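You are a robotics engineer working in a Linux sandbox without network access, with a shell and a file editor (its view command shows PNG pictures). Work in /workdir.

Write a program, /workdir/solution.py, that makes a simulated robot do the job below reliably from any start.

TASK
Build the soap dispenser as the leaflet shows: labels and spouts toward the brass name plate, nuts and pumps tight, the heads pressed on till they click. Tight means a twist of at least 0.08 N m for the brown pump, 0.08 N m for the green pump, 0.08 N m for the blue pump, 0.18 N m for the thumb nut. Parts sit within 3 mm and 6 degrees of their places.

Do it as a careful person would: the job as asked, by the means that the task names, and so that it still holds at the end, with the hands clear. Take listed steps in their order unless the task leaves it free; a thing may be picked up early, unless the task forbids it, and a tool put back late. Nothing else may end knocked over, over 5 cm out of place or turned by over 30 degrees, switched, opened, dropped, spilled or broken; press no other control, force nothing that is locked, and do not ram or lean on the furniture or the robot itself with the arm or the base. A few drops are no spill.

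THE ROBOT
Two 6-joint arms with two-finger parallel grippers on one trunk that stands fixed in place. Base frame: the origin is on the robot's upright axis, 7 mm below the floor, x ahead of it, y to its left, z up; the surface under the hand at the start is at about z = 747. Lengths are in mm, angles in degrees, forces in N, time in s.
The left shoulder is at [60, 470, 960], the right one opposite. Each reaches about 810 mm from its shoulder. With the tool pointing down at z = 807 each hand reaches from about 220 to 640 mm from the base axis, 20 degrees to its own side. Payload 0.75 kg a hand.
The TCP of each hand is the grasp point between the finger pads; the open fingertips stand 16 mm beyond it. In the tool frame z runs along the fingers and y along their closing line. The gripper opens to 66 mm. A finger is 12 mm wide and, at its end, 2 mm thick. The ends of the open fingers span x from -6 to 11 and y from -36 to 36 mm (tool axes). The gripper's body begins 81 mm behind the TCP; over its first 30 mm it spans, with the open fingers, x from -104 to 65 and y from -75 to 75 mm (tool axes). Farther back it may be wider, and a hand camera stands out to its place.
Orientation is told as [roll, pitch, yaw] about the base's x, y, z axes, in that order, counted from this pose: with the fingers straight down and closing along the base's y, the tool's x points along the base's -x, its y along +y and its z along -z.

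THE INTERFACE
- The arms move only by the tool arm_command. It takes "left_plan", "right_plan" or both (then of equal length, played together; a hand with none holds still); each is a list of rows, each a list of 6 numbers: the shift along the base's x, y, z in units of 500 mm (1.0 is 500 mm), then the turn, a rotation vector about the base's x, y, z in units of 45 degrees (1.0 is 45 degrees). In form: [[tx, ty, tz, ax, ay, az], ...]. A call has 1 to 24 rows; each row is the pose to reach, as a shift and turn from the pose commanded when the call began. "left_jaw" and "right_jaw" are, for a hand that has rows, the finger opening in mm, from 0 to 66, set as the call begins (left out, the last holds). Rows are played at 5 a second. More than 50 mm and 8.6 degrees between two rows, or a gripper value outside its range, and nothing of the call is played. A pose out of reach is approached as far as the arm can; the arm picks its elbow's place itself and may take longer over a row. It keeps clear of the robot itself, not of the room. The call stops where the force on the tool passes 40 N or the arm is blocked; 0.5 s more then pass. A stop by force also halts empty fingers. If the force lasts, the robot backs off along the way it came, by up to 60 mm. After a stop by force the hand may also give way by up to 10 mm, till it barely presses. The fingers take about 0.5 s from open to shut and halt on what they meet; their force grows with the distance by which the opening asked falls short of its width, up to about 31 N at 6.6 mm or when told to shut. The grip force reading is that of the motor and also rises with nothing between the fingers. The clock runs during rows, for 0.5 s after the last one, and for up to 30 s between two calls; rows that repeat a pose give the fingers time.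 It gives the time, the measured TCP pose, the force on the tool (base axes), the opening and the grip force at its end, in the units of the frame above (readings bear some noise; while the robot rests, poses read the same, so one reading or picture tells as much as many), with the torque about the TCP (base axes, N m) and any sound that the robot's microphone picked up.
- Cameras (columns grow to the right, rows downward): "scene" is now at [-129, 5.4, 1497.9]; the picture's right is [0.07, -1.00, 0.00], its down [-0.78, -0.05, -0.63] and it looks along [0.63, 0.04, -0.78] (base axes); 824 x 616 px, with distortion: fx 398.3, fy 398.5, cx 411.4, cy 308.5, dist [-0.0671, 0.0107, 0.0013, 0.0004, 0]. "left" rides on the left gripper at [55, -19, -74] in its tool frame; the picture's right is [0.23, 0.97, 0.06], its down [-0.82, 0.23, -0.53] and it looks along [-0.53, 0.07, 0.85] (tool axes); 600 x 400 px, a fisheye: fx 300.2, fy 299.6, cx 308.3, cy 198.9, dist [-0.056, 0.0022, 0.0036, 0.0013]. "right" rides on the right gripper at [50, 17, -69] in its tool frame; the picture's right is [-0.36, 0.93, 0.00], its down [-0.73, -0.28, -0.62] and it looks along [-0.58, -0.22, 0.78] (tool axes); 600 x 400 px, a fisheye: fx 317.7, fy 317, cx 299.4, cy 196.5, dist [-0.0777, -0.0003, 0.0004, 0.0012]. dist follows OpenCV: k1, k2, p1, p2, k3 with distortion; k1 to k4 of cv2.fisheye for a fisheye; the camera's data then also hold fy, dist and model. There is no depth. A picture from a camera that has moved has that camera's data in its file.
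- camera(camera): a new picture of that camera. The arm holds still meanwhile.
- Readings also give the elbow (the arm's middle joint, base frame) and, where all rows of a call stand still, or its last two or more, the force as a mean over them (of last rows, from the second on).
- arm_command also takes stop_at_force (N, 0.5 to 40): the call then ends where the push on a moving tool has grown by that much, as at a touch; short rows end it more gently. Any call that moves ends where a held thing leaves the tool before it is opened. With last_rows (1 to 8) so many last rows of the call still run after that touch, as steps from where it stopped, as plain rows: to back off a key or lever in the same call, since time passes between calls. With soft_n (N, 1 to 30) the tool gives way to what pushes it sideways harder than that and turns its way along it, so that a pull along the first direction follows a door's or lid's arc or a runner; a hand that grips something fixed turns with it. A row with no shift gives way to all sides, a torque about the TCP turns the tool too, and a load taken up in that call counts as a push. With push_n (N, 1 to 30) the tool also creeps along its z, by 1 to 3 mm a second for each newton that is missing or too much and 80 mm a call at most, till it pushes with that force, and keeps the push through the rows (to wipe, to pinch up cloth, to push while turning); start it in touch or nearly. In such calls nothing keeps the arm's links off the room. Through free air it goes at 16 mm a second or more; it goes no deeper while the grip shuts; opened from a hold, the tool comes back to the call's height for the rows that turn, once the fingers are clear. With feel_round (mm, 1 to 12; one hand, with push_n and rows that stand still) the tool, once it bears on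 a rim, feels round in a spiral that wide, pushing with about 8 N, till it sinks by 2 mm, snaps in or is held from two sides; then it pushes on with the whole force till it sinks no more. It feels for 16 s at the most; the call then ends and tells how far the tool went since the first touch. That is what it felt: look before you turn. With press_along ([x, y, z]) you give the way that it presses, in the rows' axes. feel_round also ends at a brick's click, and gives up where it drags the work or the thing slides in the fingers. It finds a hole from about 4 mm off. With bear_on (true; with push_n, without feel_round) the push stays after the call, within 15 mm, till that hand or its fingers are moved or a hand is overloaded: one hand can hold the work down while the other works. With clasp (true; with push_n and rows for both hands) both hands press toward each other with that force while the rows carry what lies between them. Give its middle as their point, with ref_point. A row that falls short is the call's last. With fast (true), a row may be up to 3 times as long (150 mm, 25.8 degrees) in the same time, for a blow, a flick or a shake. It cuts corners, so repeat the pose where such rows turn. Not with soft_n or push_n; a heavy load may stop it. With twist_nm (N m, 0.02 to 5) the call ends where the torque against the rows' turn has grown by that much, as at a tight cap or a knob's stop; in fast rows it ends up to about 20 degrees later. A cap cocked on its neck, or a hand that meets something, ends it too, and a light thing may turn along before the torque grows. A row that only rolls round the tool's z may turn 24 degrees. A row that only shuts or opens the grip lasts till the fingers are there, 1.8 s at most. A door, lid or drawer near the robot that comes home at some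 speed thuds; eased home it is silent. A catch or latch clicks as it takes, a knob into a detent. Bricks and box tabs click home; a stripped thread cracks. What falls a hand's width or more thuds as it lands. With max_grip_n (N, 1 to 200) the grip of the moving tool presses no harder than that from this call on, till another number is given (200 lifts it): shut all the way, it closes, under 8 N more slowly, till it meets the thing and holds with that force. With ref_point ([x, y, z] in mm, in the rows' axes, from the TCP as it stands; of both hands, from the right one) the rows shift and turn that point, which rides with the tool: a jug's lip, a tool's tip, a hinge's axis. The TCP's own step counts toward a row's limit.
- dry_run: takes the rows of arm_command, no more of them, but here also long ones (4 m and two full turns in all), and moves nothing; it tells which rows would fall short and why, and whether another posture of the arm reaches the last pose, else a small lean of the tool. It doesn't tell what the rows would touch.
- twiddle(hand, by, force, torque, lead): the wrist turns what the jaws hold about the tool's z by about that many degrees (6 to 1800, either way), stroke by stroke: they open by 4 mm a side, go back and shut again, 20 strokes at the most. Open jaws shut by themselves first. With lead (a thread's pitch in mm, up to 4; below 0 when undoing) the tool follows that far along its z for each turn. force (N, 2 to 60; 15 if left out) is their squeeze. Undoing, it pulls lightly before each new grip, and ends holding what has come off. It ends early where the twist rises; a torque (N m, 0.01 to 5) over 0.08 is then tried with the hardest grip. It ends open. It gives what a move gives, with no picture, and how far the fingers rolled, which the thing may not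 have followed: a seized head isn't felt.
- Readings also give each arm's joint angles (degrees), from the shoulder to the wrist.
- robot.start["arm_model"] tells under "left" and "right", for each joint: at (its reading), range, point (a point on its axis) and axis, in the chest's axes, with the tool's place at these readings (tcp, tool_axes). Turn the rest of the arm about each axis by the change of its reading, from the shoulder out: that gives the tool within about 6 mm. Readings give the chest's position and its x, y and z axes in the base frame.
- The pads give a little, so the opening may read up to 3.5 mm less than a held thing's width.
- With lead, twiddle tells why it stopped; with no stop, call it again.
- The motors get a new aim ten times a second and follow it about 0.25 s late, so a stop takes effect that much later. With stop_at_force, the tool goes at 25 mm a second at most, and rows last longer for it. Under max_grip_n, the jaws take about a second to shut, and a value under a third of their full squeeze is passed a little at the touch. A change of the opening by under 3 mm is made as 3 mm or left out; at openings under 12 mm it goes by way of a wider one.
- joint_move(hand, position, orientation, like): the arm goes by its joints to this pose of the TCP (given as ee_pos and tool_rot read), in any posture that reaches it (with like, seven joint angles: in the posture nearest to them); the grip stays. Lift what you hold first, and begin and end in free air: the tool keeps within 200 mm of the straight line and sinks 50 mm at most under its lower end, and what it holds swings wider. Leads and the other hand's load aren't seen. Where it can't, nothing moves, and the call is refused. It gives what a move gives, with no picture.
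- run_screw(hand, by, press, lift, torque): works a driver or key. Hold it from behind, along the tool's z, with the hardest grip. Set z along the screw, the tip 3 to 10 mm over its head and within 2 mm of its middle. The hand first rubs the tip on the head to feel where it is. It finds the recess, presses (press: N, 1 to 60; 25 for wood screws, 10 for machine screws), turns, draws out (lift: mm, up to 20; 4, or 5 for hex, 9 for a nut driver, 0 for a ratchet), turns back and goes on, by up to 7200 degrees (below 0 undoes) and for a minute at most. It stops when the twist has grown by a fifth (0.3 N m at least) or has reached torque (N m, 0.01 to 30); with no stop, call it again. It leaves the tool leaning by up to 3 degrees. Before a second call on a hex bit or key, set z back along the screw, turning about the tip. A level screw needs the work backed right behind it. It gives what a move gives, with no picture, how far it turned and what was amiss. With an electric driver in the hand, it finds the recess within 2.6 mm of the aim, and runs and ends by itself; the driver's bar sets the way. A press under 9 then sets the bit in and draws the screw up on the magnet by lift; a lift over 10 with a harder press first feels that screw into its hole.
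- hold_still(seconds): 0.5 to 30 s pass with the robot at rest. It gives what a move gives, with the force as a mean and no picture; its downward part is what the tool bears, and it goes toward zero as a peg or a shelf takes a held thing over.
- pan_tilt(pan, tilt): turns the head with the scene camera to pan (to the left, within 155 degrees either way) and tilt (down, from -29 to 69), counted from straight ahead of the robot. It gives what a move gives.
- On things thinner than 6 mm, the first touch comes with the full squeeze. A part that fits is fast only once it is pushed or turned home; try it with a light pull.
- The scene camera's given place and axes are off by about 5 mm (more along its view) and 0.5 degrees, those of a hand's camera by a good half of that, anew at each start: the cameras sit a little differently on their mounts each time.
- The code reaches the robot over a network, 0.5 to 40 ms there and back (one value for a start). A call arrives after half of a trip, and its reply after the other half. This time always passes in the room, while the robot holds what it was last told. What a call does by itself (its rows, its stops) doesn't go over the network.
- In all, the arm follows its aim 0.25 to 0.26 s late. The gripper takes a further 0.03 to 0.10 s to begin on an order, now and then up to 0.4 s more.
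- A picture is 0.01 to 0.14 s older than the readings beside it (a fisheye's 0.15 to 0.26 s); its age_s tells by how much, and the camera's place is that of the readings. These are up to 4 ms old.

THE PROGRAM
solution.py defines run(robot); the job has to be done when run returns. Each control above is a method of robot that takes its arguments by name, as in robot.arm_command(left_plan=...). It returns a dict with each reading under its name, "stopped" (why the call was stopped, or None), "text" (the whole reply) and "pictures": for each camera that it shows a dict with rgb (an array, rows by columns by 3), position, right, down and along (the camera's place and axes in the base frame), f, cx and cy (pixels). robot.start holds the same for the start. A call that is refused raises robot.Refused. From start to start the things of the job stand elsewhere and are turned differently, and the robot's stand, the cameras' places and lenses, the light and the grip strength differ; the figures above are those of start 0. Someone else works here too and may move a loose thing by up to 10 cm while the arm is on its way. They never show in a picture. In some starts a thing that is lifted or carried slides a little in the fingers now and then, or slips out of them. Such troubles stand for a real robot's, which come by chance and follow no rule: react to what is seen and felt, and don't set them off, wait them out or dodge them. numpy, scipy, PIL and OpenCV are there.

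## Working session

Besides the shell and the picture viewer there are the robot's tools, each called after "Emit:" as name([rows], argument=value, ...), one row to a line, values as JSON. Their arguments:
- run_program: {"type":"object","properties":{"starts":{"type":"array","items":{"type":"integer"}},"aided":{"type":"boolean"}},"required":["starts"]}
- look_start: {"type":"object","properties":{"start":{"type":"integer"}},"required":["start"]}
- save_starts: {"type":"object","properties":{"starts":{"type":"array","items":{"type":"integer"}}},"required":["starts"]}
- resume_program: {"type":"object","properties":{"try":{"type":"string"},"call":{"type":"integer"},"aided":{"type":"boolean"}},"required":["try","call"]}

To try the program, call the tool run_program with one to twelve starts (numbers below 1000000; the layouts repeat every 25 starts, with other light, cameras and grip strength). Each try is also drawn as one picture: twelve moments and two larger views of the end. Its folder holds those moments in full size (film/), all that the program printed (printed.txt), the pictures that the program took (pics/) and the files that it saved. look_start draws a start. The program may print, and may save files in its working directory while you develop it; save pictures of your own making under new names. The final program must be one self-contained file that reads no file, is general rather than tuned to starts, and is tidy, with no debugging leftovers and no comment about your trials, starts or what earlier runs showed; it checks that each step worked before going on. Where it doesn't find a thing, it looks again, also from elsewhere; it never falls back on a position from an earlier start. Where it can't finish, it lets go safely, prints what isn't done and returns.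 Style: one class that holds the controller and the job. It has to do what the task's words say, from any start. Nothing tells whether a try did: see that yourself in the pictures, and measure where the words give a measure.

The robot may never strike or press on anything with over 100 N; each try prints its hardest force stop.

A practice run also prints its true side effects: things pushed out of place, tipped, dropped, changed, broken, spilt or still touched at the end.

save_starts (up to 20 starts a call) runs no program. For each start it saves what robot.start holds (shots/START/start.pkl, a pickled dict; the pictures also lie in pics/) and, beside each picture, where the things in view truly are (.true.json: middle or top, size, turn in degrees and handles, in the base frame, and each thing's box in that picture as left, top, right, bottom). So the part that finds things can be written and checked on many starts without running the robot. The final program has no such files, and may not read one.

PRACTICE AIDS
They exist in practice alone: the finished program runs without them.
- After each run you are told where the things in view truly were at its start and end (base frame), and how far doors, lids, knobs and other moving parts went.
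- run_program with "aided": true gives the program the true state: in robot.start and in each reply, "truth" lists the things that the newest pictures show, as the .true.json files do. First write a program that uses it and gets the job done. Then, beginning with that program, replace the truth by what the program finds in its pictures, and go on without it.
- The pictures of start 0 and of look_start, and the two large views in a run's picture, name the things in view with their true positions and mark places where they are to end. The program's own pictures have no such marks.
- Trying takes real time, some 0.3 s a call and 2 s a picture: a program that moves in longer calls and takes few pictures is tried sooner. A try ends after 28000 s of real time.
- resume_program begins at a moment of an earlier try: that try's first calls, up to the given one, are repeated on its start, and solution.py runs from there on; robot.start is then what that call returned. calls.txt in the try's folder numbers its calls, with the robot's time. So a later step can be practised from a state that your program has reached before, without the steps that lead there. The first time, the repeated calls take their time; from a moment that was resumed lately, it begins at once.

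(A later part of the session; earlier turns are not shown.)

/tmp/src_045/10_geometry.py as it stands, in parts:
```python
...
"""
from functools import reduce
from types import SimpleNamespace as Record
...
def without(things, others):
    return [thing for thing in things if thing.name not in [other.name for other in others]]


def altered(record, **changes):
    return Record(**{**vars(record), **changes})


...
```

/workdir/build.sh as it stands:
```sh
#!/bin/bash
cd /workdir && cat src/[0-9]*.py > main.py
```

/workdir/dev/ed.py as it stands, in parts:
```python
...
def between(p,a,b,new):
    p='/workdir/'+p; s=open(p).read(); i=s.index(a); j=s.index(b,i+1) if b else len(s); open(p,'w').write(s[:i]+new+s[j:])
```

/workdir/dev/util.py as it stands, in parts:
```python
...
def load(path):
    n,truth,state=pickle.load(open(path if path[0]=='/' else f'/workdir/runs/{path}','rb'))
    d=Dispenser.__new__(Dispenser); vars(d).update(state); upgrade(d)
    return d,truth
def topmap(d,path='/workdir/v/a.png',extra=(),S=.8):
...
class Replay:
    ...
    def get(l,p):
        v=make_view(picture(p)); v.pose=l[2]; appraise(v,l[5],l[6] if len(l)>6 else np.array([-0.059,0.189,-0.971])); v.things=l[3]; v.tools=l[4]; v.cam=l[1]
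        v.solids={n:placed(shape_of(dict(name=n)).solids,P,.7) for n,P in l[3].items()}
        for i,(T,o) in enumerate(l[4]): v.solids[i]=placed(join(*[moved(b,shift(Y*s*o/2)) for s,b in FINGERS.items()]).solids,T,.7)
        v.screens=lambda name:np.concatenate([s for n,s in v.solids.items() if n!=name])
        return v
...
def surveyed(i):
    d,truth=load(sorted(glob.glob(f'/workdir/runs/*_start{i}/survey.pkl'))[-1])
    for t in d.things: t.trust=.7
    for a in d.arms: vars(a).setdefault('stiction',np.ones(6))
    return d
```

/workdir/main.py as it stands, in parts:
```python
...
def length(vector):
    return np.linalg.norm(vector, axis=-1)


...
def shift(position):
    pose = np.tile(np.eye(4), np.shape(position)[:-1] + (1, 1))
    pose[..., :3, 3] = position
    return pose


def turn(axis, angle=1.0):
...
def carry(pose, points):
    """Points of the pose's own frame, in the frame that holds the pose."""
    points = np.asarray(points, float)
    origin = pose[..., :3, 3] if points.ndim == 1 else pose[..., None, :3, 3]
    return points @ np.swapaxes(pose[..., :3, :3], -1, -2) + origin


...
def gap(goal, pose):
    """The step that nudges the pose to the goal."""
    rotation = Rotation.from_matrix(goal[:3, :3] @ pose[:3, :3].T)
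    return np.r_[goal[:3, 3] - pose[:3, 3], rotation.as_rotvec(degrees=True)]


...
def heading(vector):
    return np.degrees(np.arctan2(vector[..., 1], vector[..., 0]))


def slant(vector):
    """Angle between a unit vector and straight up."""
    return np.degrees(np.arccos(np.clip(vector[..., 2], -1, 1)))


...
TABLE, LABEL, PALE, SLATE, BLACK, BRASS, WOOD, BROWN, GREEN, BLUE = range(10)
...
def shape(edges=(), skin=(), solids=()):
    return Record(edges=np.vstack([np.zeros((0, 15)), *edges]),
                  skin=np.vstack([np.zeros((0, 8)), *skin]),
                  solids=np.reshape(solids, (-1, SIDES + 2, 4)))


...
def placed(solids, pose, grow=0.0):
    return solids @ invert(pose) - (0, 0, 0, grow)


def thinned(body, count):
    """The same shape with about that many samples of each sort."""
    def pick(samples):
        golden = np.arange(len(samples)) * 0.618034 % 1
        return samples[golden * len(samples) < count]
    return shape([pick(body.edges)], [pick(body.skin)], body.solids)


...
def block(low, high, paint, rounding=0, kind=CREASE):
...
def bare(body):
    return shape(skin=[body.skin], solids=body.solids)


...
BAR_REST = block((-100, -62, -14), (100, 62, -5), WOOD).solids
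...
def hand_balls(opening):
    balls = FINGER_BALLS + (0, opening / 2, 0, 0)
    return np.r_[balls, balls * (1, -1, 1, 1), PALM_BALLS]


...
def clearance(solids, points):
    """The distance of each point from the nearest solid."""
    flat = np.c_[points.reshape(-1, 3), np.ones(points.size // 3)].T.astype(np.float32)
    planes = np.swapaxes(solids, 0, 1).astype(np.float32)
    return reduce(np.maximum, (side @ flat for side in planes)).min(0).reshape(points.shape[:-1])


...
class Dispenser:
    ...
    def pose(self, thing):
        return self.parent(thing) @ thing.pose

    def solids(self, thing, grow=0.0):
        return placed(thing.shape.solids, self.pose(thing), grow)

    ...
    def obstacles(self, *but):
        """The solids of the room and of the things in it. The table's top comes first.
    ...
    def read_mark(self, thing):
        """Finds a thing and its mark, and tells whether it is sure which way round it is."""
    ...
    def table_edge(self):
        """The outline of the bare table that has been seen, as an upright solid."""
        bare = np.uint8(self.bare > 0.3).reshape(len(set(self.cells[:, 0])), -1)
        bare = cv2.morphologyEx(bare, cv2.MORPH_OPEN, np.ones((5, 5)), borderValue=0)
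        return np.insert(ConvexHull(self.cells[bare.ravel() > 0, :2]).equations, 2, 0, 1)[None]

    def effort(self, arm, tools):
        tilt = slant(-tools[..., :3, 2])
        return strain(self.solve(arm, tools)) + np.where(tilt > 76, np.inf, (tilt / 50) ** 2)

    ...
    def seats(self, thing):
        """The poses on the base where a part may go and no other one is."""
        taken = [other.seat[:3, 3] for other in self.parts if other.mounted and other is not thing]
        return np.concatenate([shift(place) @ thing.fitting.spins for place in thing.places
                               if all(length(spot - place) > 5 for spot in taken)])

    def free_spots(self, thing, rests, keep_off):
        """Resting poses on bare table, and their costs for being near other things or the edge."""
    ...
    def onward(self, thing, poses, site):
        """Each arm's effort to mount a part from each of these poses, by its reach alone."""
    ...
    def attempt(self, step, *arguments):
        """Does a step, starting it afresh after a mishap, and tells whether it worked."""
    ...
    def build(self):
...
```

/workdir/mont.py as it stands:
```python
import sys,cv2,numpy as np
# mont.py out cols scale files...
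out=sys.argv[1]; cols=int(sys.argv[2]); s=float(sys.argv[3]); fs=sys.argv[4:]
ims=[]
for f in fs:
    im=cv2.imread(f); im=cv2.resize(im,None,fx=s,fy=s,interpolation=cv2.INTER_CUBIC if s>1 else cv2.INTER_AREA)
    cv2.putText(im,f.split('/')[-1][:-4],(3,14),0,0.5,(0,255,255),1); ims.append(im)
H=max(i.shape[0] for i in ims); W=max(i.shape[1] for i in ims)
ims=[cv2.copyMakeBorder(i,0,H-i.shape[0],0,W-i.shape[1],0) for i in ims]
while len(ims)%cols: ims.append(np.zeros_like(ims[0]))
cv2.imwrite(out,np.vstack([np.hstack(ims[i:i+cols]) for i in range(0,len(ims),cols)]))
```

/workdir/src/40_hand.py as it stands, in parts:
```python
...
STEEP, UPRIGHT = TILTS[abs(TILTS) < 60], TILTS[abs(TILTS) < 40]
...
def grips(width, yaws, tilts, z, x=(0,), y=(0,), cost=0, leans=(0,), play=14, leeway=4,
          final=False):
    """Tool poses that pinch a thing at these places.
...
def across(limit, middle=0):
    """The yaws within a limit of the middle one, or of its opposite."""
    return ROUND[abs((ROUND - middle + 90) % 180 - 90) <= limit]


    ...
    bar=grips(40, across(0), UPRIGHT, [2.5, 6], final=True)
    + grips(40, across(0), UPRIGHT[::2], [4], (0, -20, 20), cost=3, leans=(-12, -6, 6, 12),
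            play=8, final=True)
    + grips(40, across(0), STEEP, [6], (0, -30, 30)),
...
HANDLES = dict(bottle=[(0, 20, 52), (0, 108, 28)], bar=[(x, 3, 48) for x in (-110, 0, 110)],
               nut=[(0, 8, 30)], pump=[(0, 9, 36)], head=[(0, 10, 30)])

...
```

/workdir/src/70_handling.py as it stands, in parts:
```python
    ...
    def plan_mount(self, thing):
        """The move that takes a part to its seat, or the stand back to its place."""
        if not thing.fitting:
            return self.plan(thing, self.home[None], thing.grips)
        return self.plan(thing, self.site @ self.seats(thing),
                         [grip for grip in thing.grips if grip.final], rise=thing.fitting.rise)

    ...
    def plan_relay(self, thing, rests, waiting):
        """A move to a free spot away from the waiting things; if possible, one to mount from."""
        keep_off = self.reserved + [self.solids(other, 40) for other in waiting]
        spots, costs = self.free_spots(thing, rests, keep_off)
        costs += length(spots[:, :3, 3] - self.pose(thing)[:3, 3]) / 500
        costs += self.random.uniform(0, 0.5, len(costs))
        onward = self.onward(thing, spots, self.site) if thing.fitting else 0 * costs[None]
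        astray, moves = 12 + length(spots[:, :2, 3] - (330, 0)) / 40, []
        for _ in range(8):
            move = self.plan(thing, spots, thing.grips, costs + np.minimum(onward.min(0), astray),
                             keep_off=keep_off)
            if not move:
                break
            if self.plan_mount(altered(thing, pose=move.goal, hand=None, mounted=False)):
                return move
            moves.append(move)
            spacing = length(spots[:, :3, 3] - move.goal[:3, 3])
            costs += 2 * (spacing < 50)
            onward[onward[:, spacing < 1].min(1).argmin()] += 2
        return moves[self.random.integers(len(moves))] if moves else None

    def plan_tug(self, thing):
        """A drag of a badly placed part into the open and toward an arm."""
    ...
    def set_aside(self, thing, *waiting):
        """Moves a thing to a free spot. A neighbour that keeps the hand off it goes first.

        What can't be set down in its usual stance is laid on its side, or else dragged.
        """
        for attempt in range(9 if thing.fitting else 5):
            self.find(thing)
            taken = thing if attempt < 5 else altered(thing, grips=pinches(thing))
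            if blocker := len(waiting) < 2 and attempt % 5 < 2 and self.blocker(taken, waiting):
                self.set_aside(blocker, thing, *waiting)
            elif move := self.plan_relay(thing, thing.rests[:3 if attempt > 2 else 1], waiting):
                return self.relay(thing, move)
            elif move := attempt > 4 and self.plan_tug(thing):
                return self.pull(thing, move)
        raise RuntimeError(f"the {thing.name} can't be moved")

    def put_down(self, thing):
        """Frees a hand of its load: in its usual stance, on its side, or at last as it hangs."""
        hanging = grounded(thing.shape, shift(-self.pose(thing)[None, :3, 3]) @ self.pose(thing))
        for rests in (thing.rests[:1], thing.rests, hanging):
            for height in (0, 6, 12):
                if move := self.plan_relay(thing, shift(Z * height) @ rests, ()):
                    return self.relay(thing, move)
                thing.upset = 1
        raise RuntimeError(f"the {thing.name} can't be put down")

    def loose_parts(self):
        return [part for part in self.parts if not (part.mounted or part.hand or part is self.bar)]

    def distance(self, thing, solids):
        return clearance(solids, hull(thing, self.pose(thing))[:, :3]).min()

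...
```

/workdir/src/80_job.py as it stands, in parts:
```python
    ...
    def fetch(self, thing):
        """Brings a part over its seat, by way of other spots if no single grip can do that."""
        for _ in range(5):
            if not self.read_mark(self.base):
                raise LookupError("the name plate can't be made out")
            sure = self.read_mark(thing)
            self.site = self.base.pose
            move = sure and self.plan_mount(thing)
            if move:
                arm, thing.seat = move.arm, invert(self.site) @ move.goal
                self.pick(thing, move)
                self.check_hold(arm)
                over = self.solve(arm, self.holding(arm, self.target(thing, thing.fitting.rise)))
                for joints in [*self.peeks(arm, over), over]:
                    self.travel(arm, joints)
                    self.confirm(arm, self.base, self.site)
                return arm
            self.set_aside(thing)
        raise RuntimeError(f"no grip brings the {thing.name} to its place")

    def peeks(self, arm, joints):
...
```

View /workdir/v/a.png

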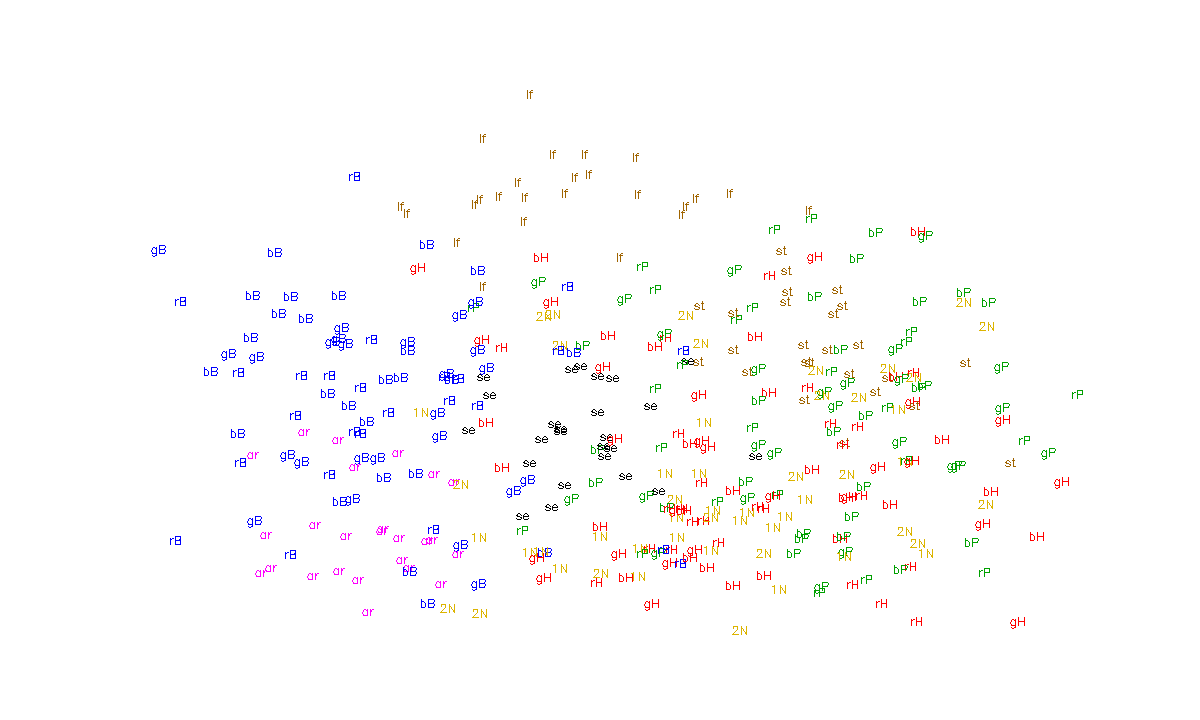

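```bash
cd /workdir/dev && export OMP_NUM_THREADS=1 && cat > synth.py <<'E'
from dry import *
import io,contextlib
f='/tmp/pool.pkl'
if not os.path.exists(f):
    P={}
    for i in range(25):
        d=surveyed(i)
        for t in d.things: P.setdefault(t.kind,[]).append((carry(t.pose,t.shape.skin[:,:3].mean(0)),heading(t.pose[:3,0])))
    pickle.dump(P,open(f,'wb'))
POOL=pickle.load(open(f,'rb'))
def layout(k):
    d=surveyed(k%25); d.__class__=Dry; d.out=[]; d.looks=d.rows=d.moves=0; d.robot=Record(Refused=KeyError); rnd=np.random.default_rng(k)
    edge=d.table_edge(); d.bare[clearance(edge,d.cells)<0]=1; solids=[d.deck,d.solids(d.leaflet)]
    for t in [d.base,d.bar,d.stand]+d.bottles+d.heads+d.nuts+d.pumps:
        for n in range(9999):
            c,yaw=POOL[t.kind][rnd.integers(len(POOL[t.kind]))]
            P=d.table.pose@shift((c+rnd.normal(0,20+n/50,3))*(1,1,0))@turn(Z,yaw+rnd.normal(0,12) if t.kind in('base','bar','stand') else rnd.uniform(0,360))@t.rests[0]
            pts=carry(P,thinned(t.shape,200).edges[:,:3])*(1,1,0)+Z*(d.table.pose[2,3]+5); S=np.concatenate(solids)
            if min(clearance(S,pts).min(),clearance(S,pts+100*Z).min())>{'pump':4,'bar':35,'stand':10}.get(t.kind,18) and clearance(edge,pts).max()<-12 and pts[:,0].min()>200: break
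        t.pose=P; solids.append(d.solids(t))
        if t is d.bar: d.bar.pose=shift(14*Z)@P; d.bar_rest=[placed(BAR_REST,d.bar.pose)]; solids.append(placed(BAR_REST,d.bar.pose,-4))
    d.home=d.stand.pose
    for t in [d.base]+d.bottles: t.votes[:]=0; t.votes[0]=1000
    return d
if __name__=='__main__':
  for k in map(int,sys.argv[1:]):
    d=layout(k); t0=time.time(); topmap(d,f'/tmp/syn{k}a.png')
    with contextlib.redirect_stdout(io.StringIO()):
        try: d.build()
        except Exception: d.out.append(traceback.format_exc())
    ok=all(t.done for t in d.parts) and length(gap(d.stand.pose,d.home))<30; tr=[o for o in d.out if 'TROUBLE' in o]
    print(k,'OK' if ok else 'FAIL',f'cpu {time.time()-t0:.0f} moves {d.moves} troubles {len(tr)}',*sorted(set(tr)),flush=True)
    if not ok: topmap(d,f'/tmp/syn{k}b.png'); d.robot=None; pickle.dump((0,{},vars(d)),open(f'/tmp/syn{k}.pkl','wb'))
E
cat > ../syn.sh <<'E'
#!/bin/bash
cd /workdir; ./build.sh; export OMP_NUM_THREADS=1 OPENBLAS_NUM_THREADS=1; cd dev; python synth.py
echo "$@" | xargs -n 5 -P 2 python synth.py > /tmp/syn.txt 2>&1; grep -v 'troubles 0' /tmp/syn.txt | sort -n | cut -c1-200; grep -c OK /tmp/syn.txt
E
chmod +x ../syn.sh; ../syn.sh $(seq 0 119)
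```

```text
Still running in the background as job /tmp/bash_jobs.1000/355703b9f84f (pid 16434).
```

```bash
wc -l /tmp/syn.txt; grep -v 'troubles 0' /tmp/syn.txt | cut -c1-200
```

```text
115 /tmp/syn.txt
62 OK cpu 28 moves 23 troubles 1 TROUBLE(no grip brings the lock bar to its place)
67 FAIL cpu 63 moves 15 troubles 9 TROUBLE(the blue pump can't be moved)
84 OK cpu 51 moves 34 troubles 7 TROUBLE(the brown pump can't be moved)
95 FAIL cpu 53 moves 54 troubles 9 TROUBLE(no grip brings the lock bar to its place)
98 OK cpu 36 moves 32 troubles 2 TROUBLE(no grip brings the lock bar to its place)
108 FAIL cpu 58 moves 11 troubles 9 TROUBLE(the brown pump can't be moved)
111 FAIL cpu 63 moves 14 troubles 9 TROUBLE(the green pump can't be moved)
```

```bash
sleep 45; cd /workdir; grep -v 'troubles 0' /tmp/syn.txt | cut -c1-200 | tail -n 2; awk '{print $6}' /tmp/syn.txt | sort -n | uniq -c | tr -s ' \n' ' '; python mont.py v/a.png 2 0.6 /tmp/syn67b.png /tmp/syn95b.png /tmp/syn108b.png /tmp/syn111b.png
```

```text
108 FAIL cpu 58 moves 11 troubles 9 TROUBLE(the brown pump can't be moved)
111 FAIL cpu 63 moves 14 troubles 9 TROUBLE(the green pump can't be moved)
 1 11 1 13 5 14 9 15 13 16 14 17 21 18 13 19 15 20 10 21 6 22 7 23 1 24 1 32 1 34 1 54 
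```

View /workdir/v/a.png

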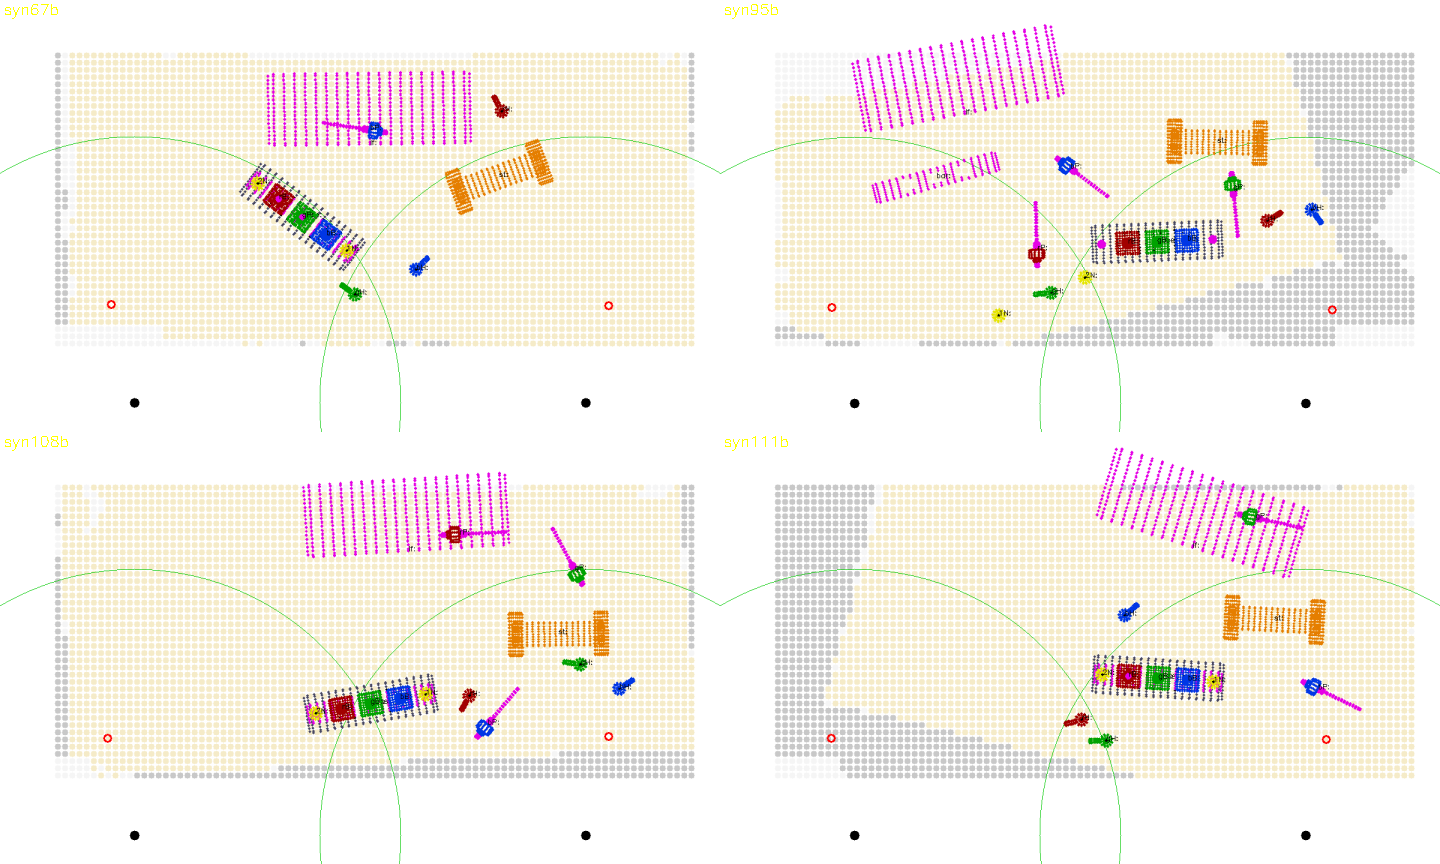

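```bash
cd /workdir && export OMP_NUM_THREADS=1 && ./e <<'E'
sub('src/10_geometry.py','from functools import reduce','from copy import copy\nfrom functools import reduce')
sub('src/70_handling.py','''            if self.plan_mount(altered(thing, pose=move.goal, hand=None, mounted=False)):
                return move
''','''            move.sequel = self.plan_mount(altered(thing, pose=move.goal, hand=None, mounted=False))
            if move.sequel:
                return move
''')
sub('src/70_handling.py','''    def put_down(self, thing):''','''    def make_room(self, thing):
        """Clears the other parts off a spot that a part could be mounted from."""
        others, emptied = without(self.loose_parts(), [thing]), copy(self)
        emptied.things = without(self.things, others)
        move = emptied.plan_relay(thing, thing.rests[:1], ())
        for other in others if move and move.sequel else ():
            if self.distance(other, placed(thing.shape.solids, move.goal)) < 45:
                self.set_aside(other, altered(thing, pose=move.goal, mounted=False))

    def put_down(self, thing):''')
sub('src/80_job.py','''        for _ in range(5):
            if not self.read_mark(self.base):''','''        for relays in range(5):
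            if not self.read_mark(self.base):''')
sub('src/80_job.py','''                return arm
            self.set_aside(thing)''','''                return arm
            if relays:
                self.make_room(thing)
            self.set_aside(thing)''')
sub('dev/synth.py',"solids=[d.deck,d.solids(d.leaflet)]","solids=[d.deck,placed(block((-210,0,0),(210,400,300),PALE).solids,d.leaflet.pose)]")
E
./syn.sh 62 67 84 95 98 108 111 125 126 127; cat /tmp/syn.txt
```

```text
62 OK cpu 39 moves 31 troubles 1 TROUBLE(no grip brings the lock bar to its place)
95 OK cpu 30 moves 29 troubles 1 TROUBLE(no grip brings the lock bar to its place)
98 OK cpu 34 moves 26 troubles 1 TROUBLE(no grip brings the lock bar to its place)
10
108 OK cpu 19 moves 19 troubles 0
62 OK cpu 39 moves 31 troubles 1 TROUBLE(no grip brings the lock bar to its place)
111 OK cpu 28 moves 24 troubles 0
67 OK cpu 23 moves 23 troubles 0
125 OK cpu 20 moves 20 troubles 0
84 OK cpu 16 moves 17 troubles 0
126 OK cpu 25 moves 19 troubles 0
95 OK cpu 30 moves 29 troubles 1 TROUBLE(no grip brings the lock bar to its place)
127 OK cpu 18 moves 20 troubles 0
98 OK cpu 34 moves 26 troubles 1 TROUBLE(no grip brings the lock bar to its place)
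```

```bash
cd /workdir/dev && export OMP_NUM_THREADS=1 && cat > t55.py <<'E'
from synth import *
for k in (62,95,98):
    d=layout(k); d.attempt(d.place_base)
    for p in d.bottles: d.attempt(d.install,p)
    t=d.bar; d.site=d.base.pose
    e=copy(d); e.things=without(d.things,d.loose_parts())
    for w in (d,e):
        sp,c=w.free_spots(t,t.rests,w.reserved); on=w.onward(t,sp,w.site)
        ok=np.isfinite(on.min(0)); G=np.array([g.pose for g in t.grips]); reach=np.isfinite(w.effort(w.arms[0],sp[:,None]@G).min(-1))
        print(k,len(sp),ok.sum(),(ok&reach).sum(),len(d.reserved))
    topmap(d,f'/tmp/m_{k}.png',sp[ok&reach,:3,3])
    d.out=[]; d.attempt(d.install,t); print(*d.out); topmap(d,f'/tmp/n_{k}.png')
E
python t55.py; cd ..; python mont.py v/a.png 3 0.42 /tmp/m_62.png /tmp/m_95.png /tmp/m_98.png /tmp/n_62.png /tmp/n_95.png /tmp/n_98.png
```

```text
62 267 247 243 8
62 402 383 278 8
bar:l9.9 rP:r6.9 gP:r6.2 bar:l4.8 bar:l12.3 bar:r3.2
95 148 138 138 8
95 301 279 268 8
bar:l3.9 bar:l14.2 2N:l2.6 rP:l4.6 gH:r3.5 bar:l5.8 bar:r5.4
98 208 156 154 8
98 325 278 208 8
bar:l4.8 bar:r5.4
```

View /workdir/v/a.png

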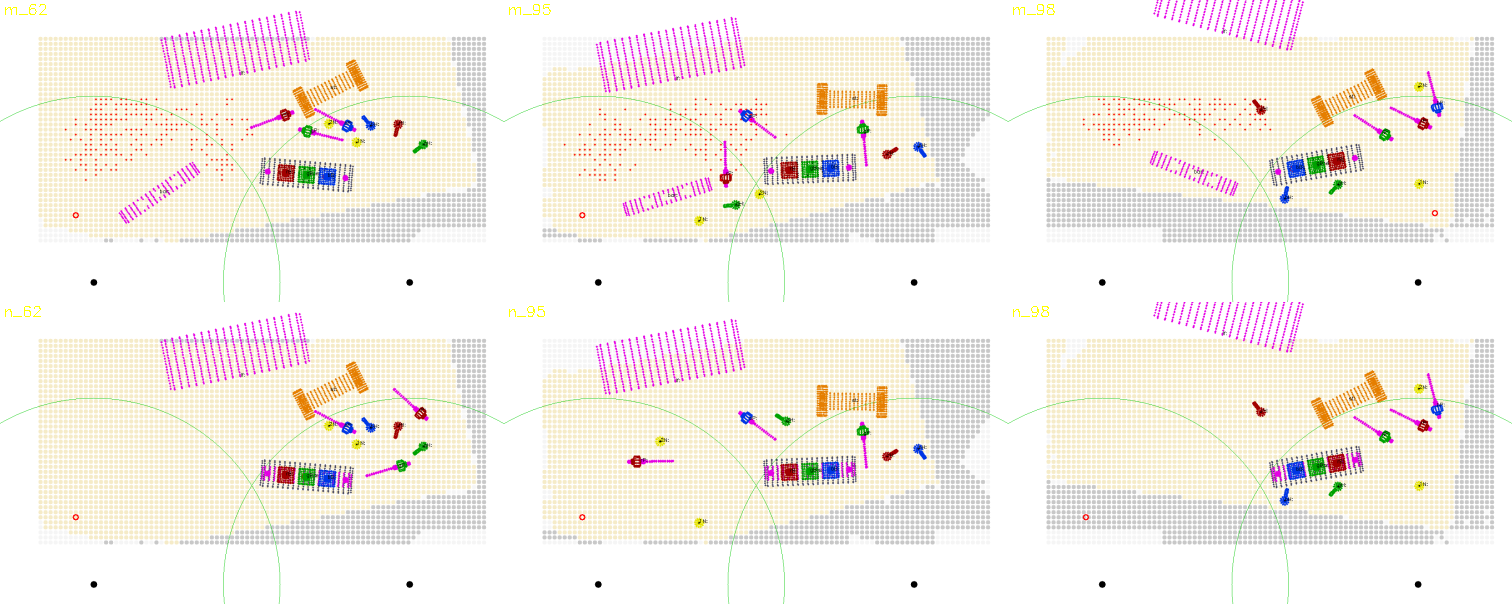

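```bash
cd /workdir/dev && export OMP_NUM_THREADS=1 && cat > t55.py <<'E'
from synth import *
for k in (62,95,98):
    d=layout(k); d.attempt(d.place_base); print(*d.out)
    for p in d.bottles: d.attempt(d.install,p)
    t=d.bar; d.site=d.base.pose; a=d.arms[0]; O=d.obstacles(t); R={}
    for S in d.site@d.seats(t):
      for g in t.grips:
        if g.final:
            T=S@g.pose; b=hand_balls(g.jaw); r=(clearance(O,carry(T,b[:,:3]))-b[:,3]).min(); e=max(d.effort(a,T),d.effort(a,shift(50*Z)@T))
            r0=(clearance(np.r_[O,d.solids(t)],carry(t.pose@g.pose,b[:,:3]))-b[:,3]).min()
            c=carry(g.pose,11*Z); R.setdefault((round(90-slant(T[:3,1]*np.sign(T[:3,1]@d.site[:3,1]))),round(c[2])//3),[]).append((r,r0,e,e+d.effort(a,t.pose@g.pose)))
    for key,v in sorted(R.items()): v=np.array(v); print(k,key,len(v),'room',v[:,0].min().round(1),v[:,0].max().round(1),'take',v[:,1].min().round(1),v[:,1].max().round(1),'reach',np.isfinite(v[:,2]).sum(),v[np.argsort(v[:,3])[:2]].round(1).tolist())
E
python t55.py
```

```text
site-116[-30  30]4.7 gH:r3.3 base:r0.7 site-116[0 0]2.2 rH:r2.0
62 (-12, 0) 12 room -2.8 -0.5 take -4.3 -4.3 reach 0 [[-0.5, -4.3, inf, inf], [-0.5, -4.3, inf, inf]]
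62 (-12, 1) 36 room -0.3 0.1 take -3.2 -1.6 reach 0 [[-0.2, -2.9, inf, inf], [0.1, -1.6, inf, inf]]
62 (-12, 2) 12 room -3.3 -0.4 take -3.9 -3.9 reach 0 [[-0.4, -3.9, inf, inf], [-0.4, -3.9, inf, inf]]
62 (-6, 0) 12 room -1.2 0.5 take -1.8 -1.8 reach 0 [[0.5, -1.8, inf, inf], [0.5, -1.8, inf, inf]]
62 (-6, 1) 36 room 0.6 0.8 take -0.6 1.0 reach 0 [[0.7, -0.3, inf, inf], [0.8, 1.0, inf, inf]]
62 (-6, 2) 12 room -1.5 0.6 take -1.3 -1.3 reach 0 [[0.4, -1.3, inf, inf], [0.4, -1.3, inf, inf]]
62 (0, 0) 20 room 4.3 4.3 take -0.6 2.2 reach 0 [[4.3, 2.2, inf, inf], [4.3, 1.3, inf, inf]]
62 (0, 1) 32 room -0.9 4.3 take -0.1 4.8 reach 0 [[-0.9, -0.1, inf, inf], [4.3, 0.3, inf, inf]]
62 (0, 2) 20 room 2.6 4.4 take 3.4 5.7 reach 0 [[2.6, 3.4, inf, inf], [4.3, 3.8, inf, inf]]
62 (6, 0) 12 room -1.2 0.5 take -1.8 -1.8 reach 2 [[0.5, -1.8, 1.0, 1.5], [0.5, -1.8, 1.0, 5.0]]
62 (6, 1) 36 room 0.6 0.8 take -0.6 1.0 reach 0 [[0.7, -0.3, inf, inf], [0.8, 1.0, inf, inf]]
62 (6, 2) 12 room -1.5 0.6 take -1.3 -1.3 reach 2 [[0.6, -1.3, 1.0, 2.4], [0.4, -1.3, inf, inf]]
62 (12, 0) 12 room -2.8 -0.5 take -4.3 -4.3 reach 4 [[-0.5, -4.3, 0.9, 1.5], [-0.5, -4.3, 1.1, 1.7]]
62 (12, 1) 36 room -0.3 0.1 take -3.2 -1.6 reach 0 [[-0.2, -2.9, inf, inf], [0.1, -1.6, inf, inf]]
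62 (12, 2) 12 room -3.3 -0.4 take -3.9 -3.9 reach 4 [[-0.4, -3.9, 0.8, 1.9], [-0.4, -3.9, 1.3, 2.3]]
site-116[-45 -15]4.7 rP:r7.5 rH:r3.4 gH:r3.2 base:r0.9 site-116[0 0]2.1
95 (-12, 0) 12 room -2.8 -0.5 take -5.9 -4.3 reach 0 [[-0.5, -4.3, inf, inf], [-0.5, -4.3, inf, inf]]
95 (-12, 1) 36 room -0.3 0.1 take -3.2 -1.6 reach 0 [[-0.2, -2.9, inf, inf], [0.1, -1.6, inf, inf]]
95 (-12, 2) 12 room -3.3 -0.4 take -3.9 -3.9 reach 0 [[-0.4, -3.9, inf, inf], [-0.4, -3.9, inf, inf]]
95 (-6, 0) 12 room -1.2 0.5 take -4.1 -1.8 reach 0 [[0.5, -1.8, inf, inf], [0.5, -1.8, inf, inf]]
95 (-6, 1) 36 room 0.6 0.8 take -0.6 1.0 reach 0 [[0.7, -0.3, inf, inf], [0.8, 1.0, inf, inf]]
95 (-6, 2) 12 room -1.5 0.6 take -1.3 -1.3 reach 0 [[0.4, -1.3, inf, inf], [0.4, -1.3, inf, inf]]
95 (0, 0) 20 room 4.3 4.3 take -0.6 2.2 reach 0 [[4.3, 2.2, inf, inf], [4.3, 1.3, inf, inf]]
95 (0, 1) 32 room -0.9 4.3 take -0.1 4.8 reach 0 [[-0.9, -0.1, inf, inf], [4.3, 0.3, inf, inf]]
95 (0, 2) 20 room 2.6 4.4 take 3.4 5.7 reach 0 [[2.6, 3.4, inf, inf], [4.3, 3.8, inf, inf]]
95 (6, 0) 12 room -1.2 0.5 take -4.1 -1.8 reach 4 [[0.5, -2.2, 0.9, 1.5], [0.5, -1.8, 1.8, 2.4]]
95 (6, 1) 36 room 0.6 0.8 take -0.6 1.0 reach 0 [[0.7, -0.3, inf, inf], [0.8, 1.0, inf, inf]]
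95 (6, 2) 12 room -1.5 0.6 take -1.3 -1.3 reach 2 [[0.6, -1.3, 0.9, 1.9], [0.4, -1.3, inf, inf]]
95 (12, 0) 12 room -2.8 -0.5 take -5.9 -4.3 reach 4 [[-0.5, -4.3, 0.9, 1.5], [-0.5, -4.3, 1.1, 1.8]]
95 (12, 1) 36 room -0.3 0.1 take -3.2 -1.6 reach 0 [[-0.2, -2.9, inf, inf], [0.1, -1.6, inf, inf]]
95 (12, 2) 12 room -3.3 -0.4 take -3.9 -3.9 reach 4 [[-0.4, -3.9, 0.8, 1.7], [-0.4, -3.9, 1.4, 2.3]]
site116[-135  -60]5.8 st:r6.1 bP:r10.7 st:r2.2 base:l1.3 site116[-30 -75]4.3 base:l1.2 site-116[0 0]2.3
98 (-12, 0) 12 room -2.8 -0.5 take -4.3 -4.3 reach 2 [[-0.5, -4.3, 1.3, 2.1], [-0.5, -4.3, 1.3, 2.4]]
98 (-12, 1) 36 room -0.3 0.1 take -3.2 -1.6 reach 0 [[-0.2, -2.9, inf, inf], [0.1, -1.6, inf, inf]]
98 (-12, 2) 12 room -3.3 -0.4 take -3.9 -3.9 reach 2 [[-0.4, -3.9, 1.0, 1.8], [-0.4, -3.9, 1.0, 2.3]]
98 (-6, 0) 12 room -1.2 0.5 take -1.8 -1.8 reach 2 [[0.5, -1.8, 1.4, 2.1], [0.5, -1.8, 1.4, 2.3]]
98 (-6, 1) 36 room 0.6 0.8 take -0.6 1.0 reach 0 [[0.7, -0.3, inf, inf], [0.8, 1.0, inf, inf]]
98 (-6, 2) 12 room -1.5 0.6 take -1.3 -1.3 reach 2 [[0.6, -1.3, 1.4, 2.2], [0.6, -1.3, 1.4, 2.4]]
98 (0, 0) 20 room 4.3 4.3 take -0.6 2.2 reach 0 [[4.3, 2.2, inf, inf], [4.3, 1.3, inf, inf]]
98 (0, 1) 32 room -0.9 4.3 take -0.1 4.8 reach 0 [[-0.9, -0.1, inf, inf], [4.3, 0.3, inf, inf]]
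98 (0, 2) 20 room 2.6 4.4 take 3.4 5.7 reach 0 [[2.6, 3.4, inf, inf], [4.3, 3.8, inf, inf]]
98 (6, 0) 12 room -1.2 0.5 take -1.8 -1.8 reach 0 [[0.5, -1.8, inf, inf], [0.5, -1.8, inf, inf]]
98 (6, 1) 36 room 0.6 0.8 take -0.6 1.0 reach 0 [[0.7, -0.3, inf, inf], [0.8, 1.0, inf, inf]]
98 (6, 2) 12 room -1.5 0.6 take -1.3 -1.3 reach 0 [[0.4, -1.3, inf, inf], [0.4, -1.3, inf, inf]]
98 (12, 0) 12 room -2.8 -0.5 take -4.3 -4.3 reach 0 [[-0.5, -4.3, inf, inf], [-0.5, -4.3, inf, inf]]
98 (12, 1) 36 room -0.3 0.1 take -3.2 -1.6 reach 0 [[-0.2, -2.9, inf, inf], [0.1, -1.6, inf, inf]]
98 (12, 2) 12 room -3.3 -0.4 take -3.9 -3.9 reach 0 [[-0.4, -3.9, inf, inf], [-0.4, -3.9, inf, inf]]
```

```bash
cd /workdir && export OMP_NUM_THREADS=1 && ./e <<'E'
sub('src/40_hand.py','''    + grips(40, across(0), UPRIGHT[::2], [4], (0, -20, 20), cost=3, leans=(-12, -6, 6, 12),
            play=8, final=True)''','''    + grips(40, across(0), (-18, 0, 18), [4.5], (0, -20, 20), cost=3, leans=(-7, 0, 7), play=8,
            final=True)''')
E
timeout 570 ./syn.sh 62 95 98 $(seq 128 169); awk '{print $6}' /tmp/syn.txt | sort -n | uniq -c | tr -s ' \n' ' '
```

```text
138 FAIL cpu 51 moves 8 troubles 9 TROUBLE(the brown pump can't be moved)
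139 FAIL cpu 112 moves 1 troubles 9 TROUBLE(the pump stand can't be moved)
165 FAIL cpu 52 moves 8 troubles 9 TROUBLE(the brown pump can't be moved)
42
 1 1 2 8 1 13 1 14 3 15 3 16 5 17 6 18 6 19 8 20 2 21 1 22 4 23 2 24 
```

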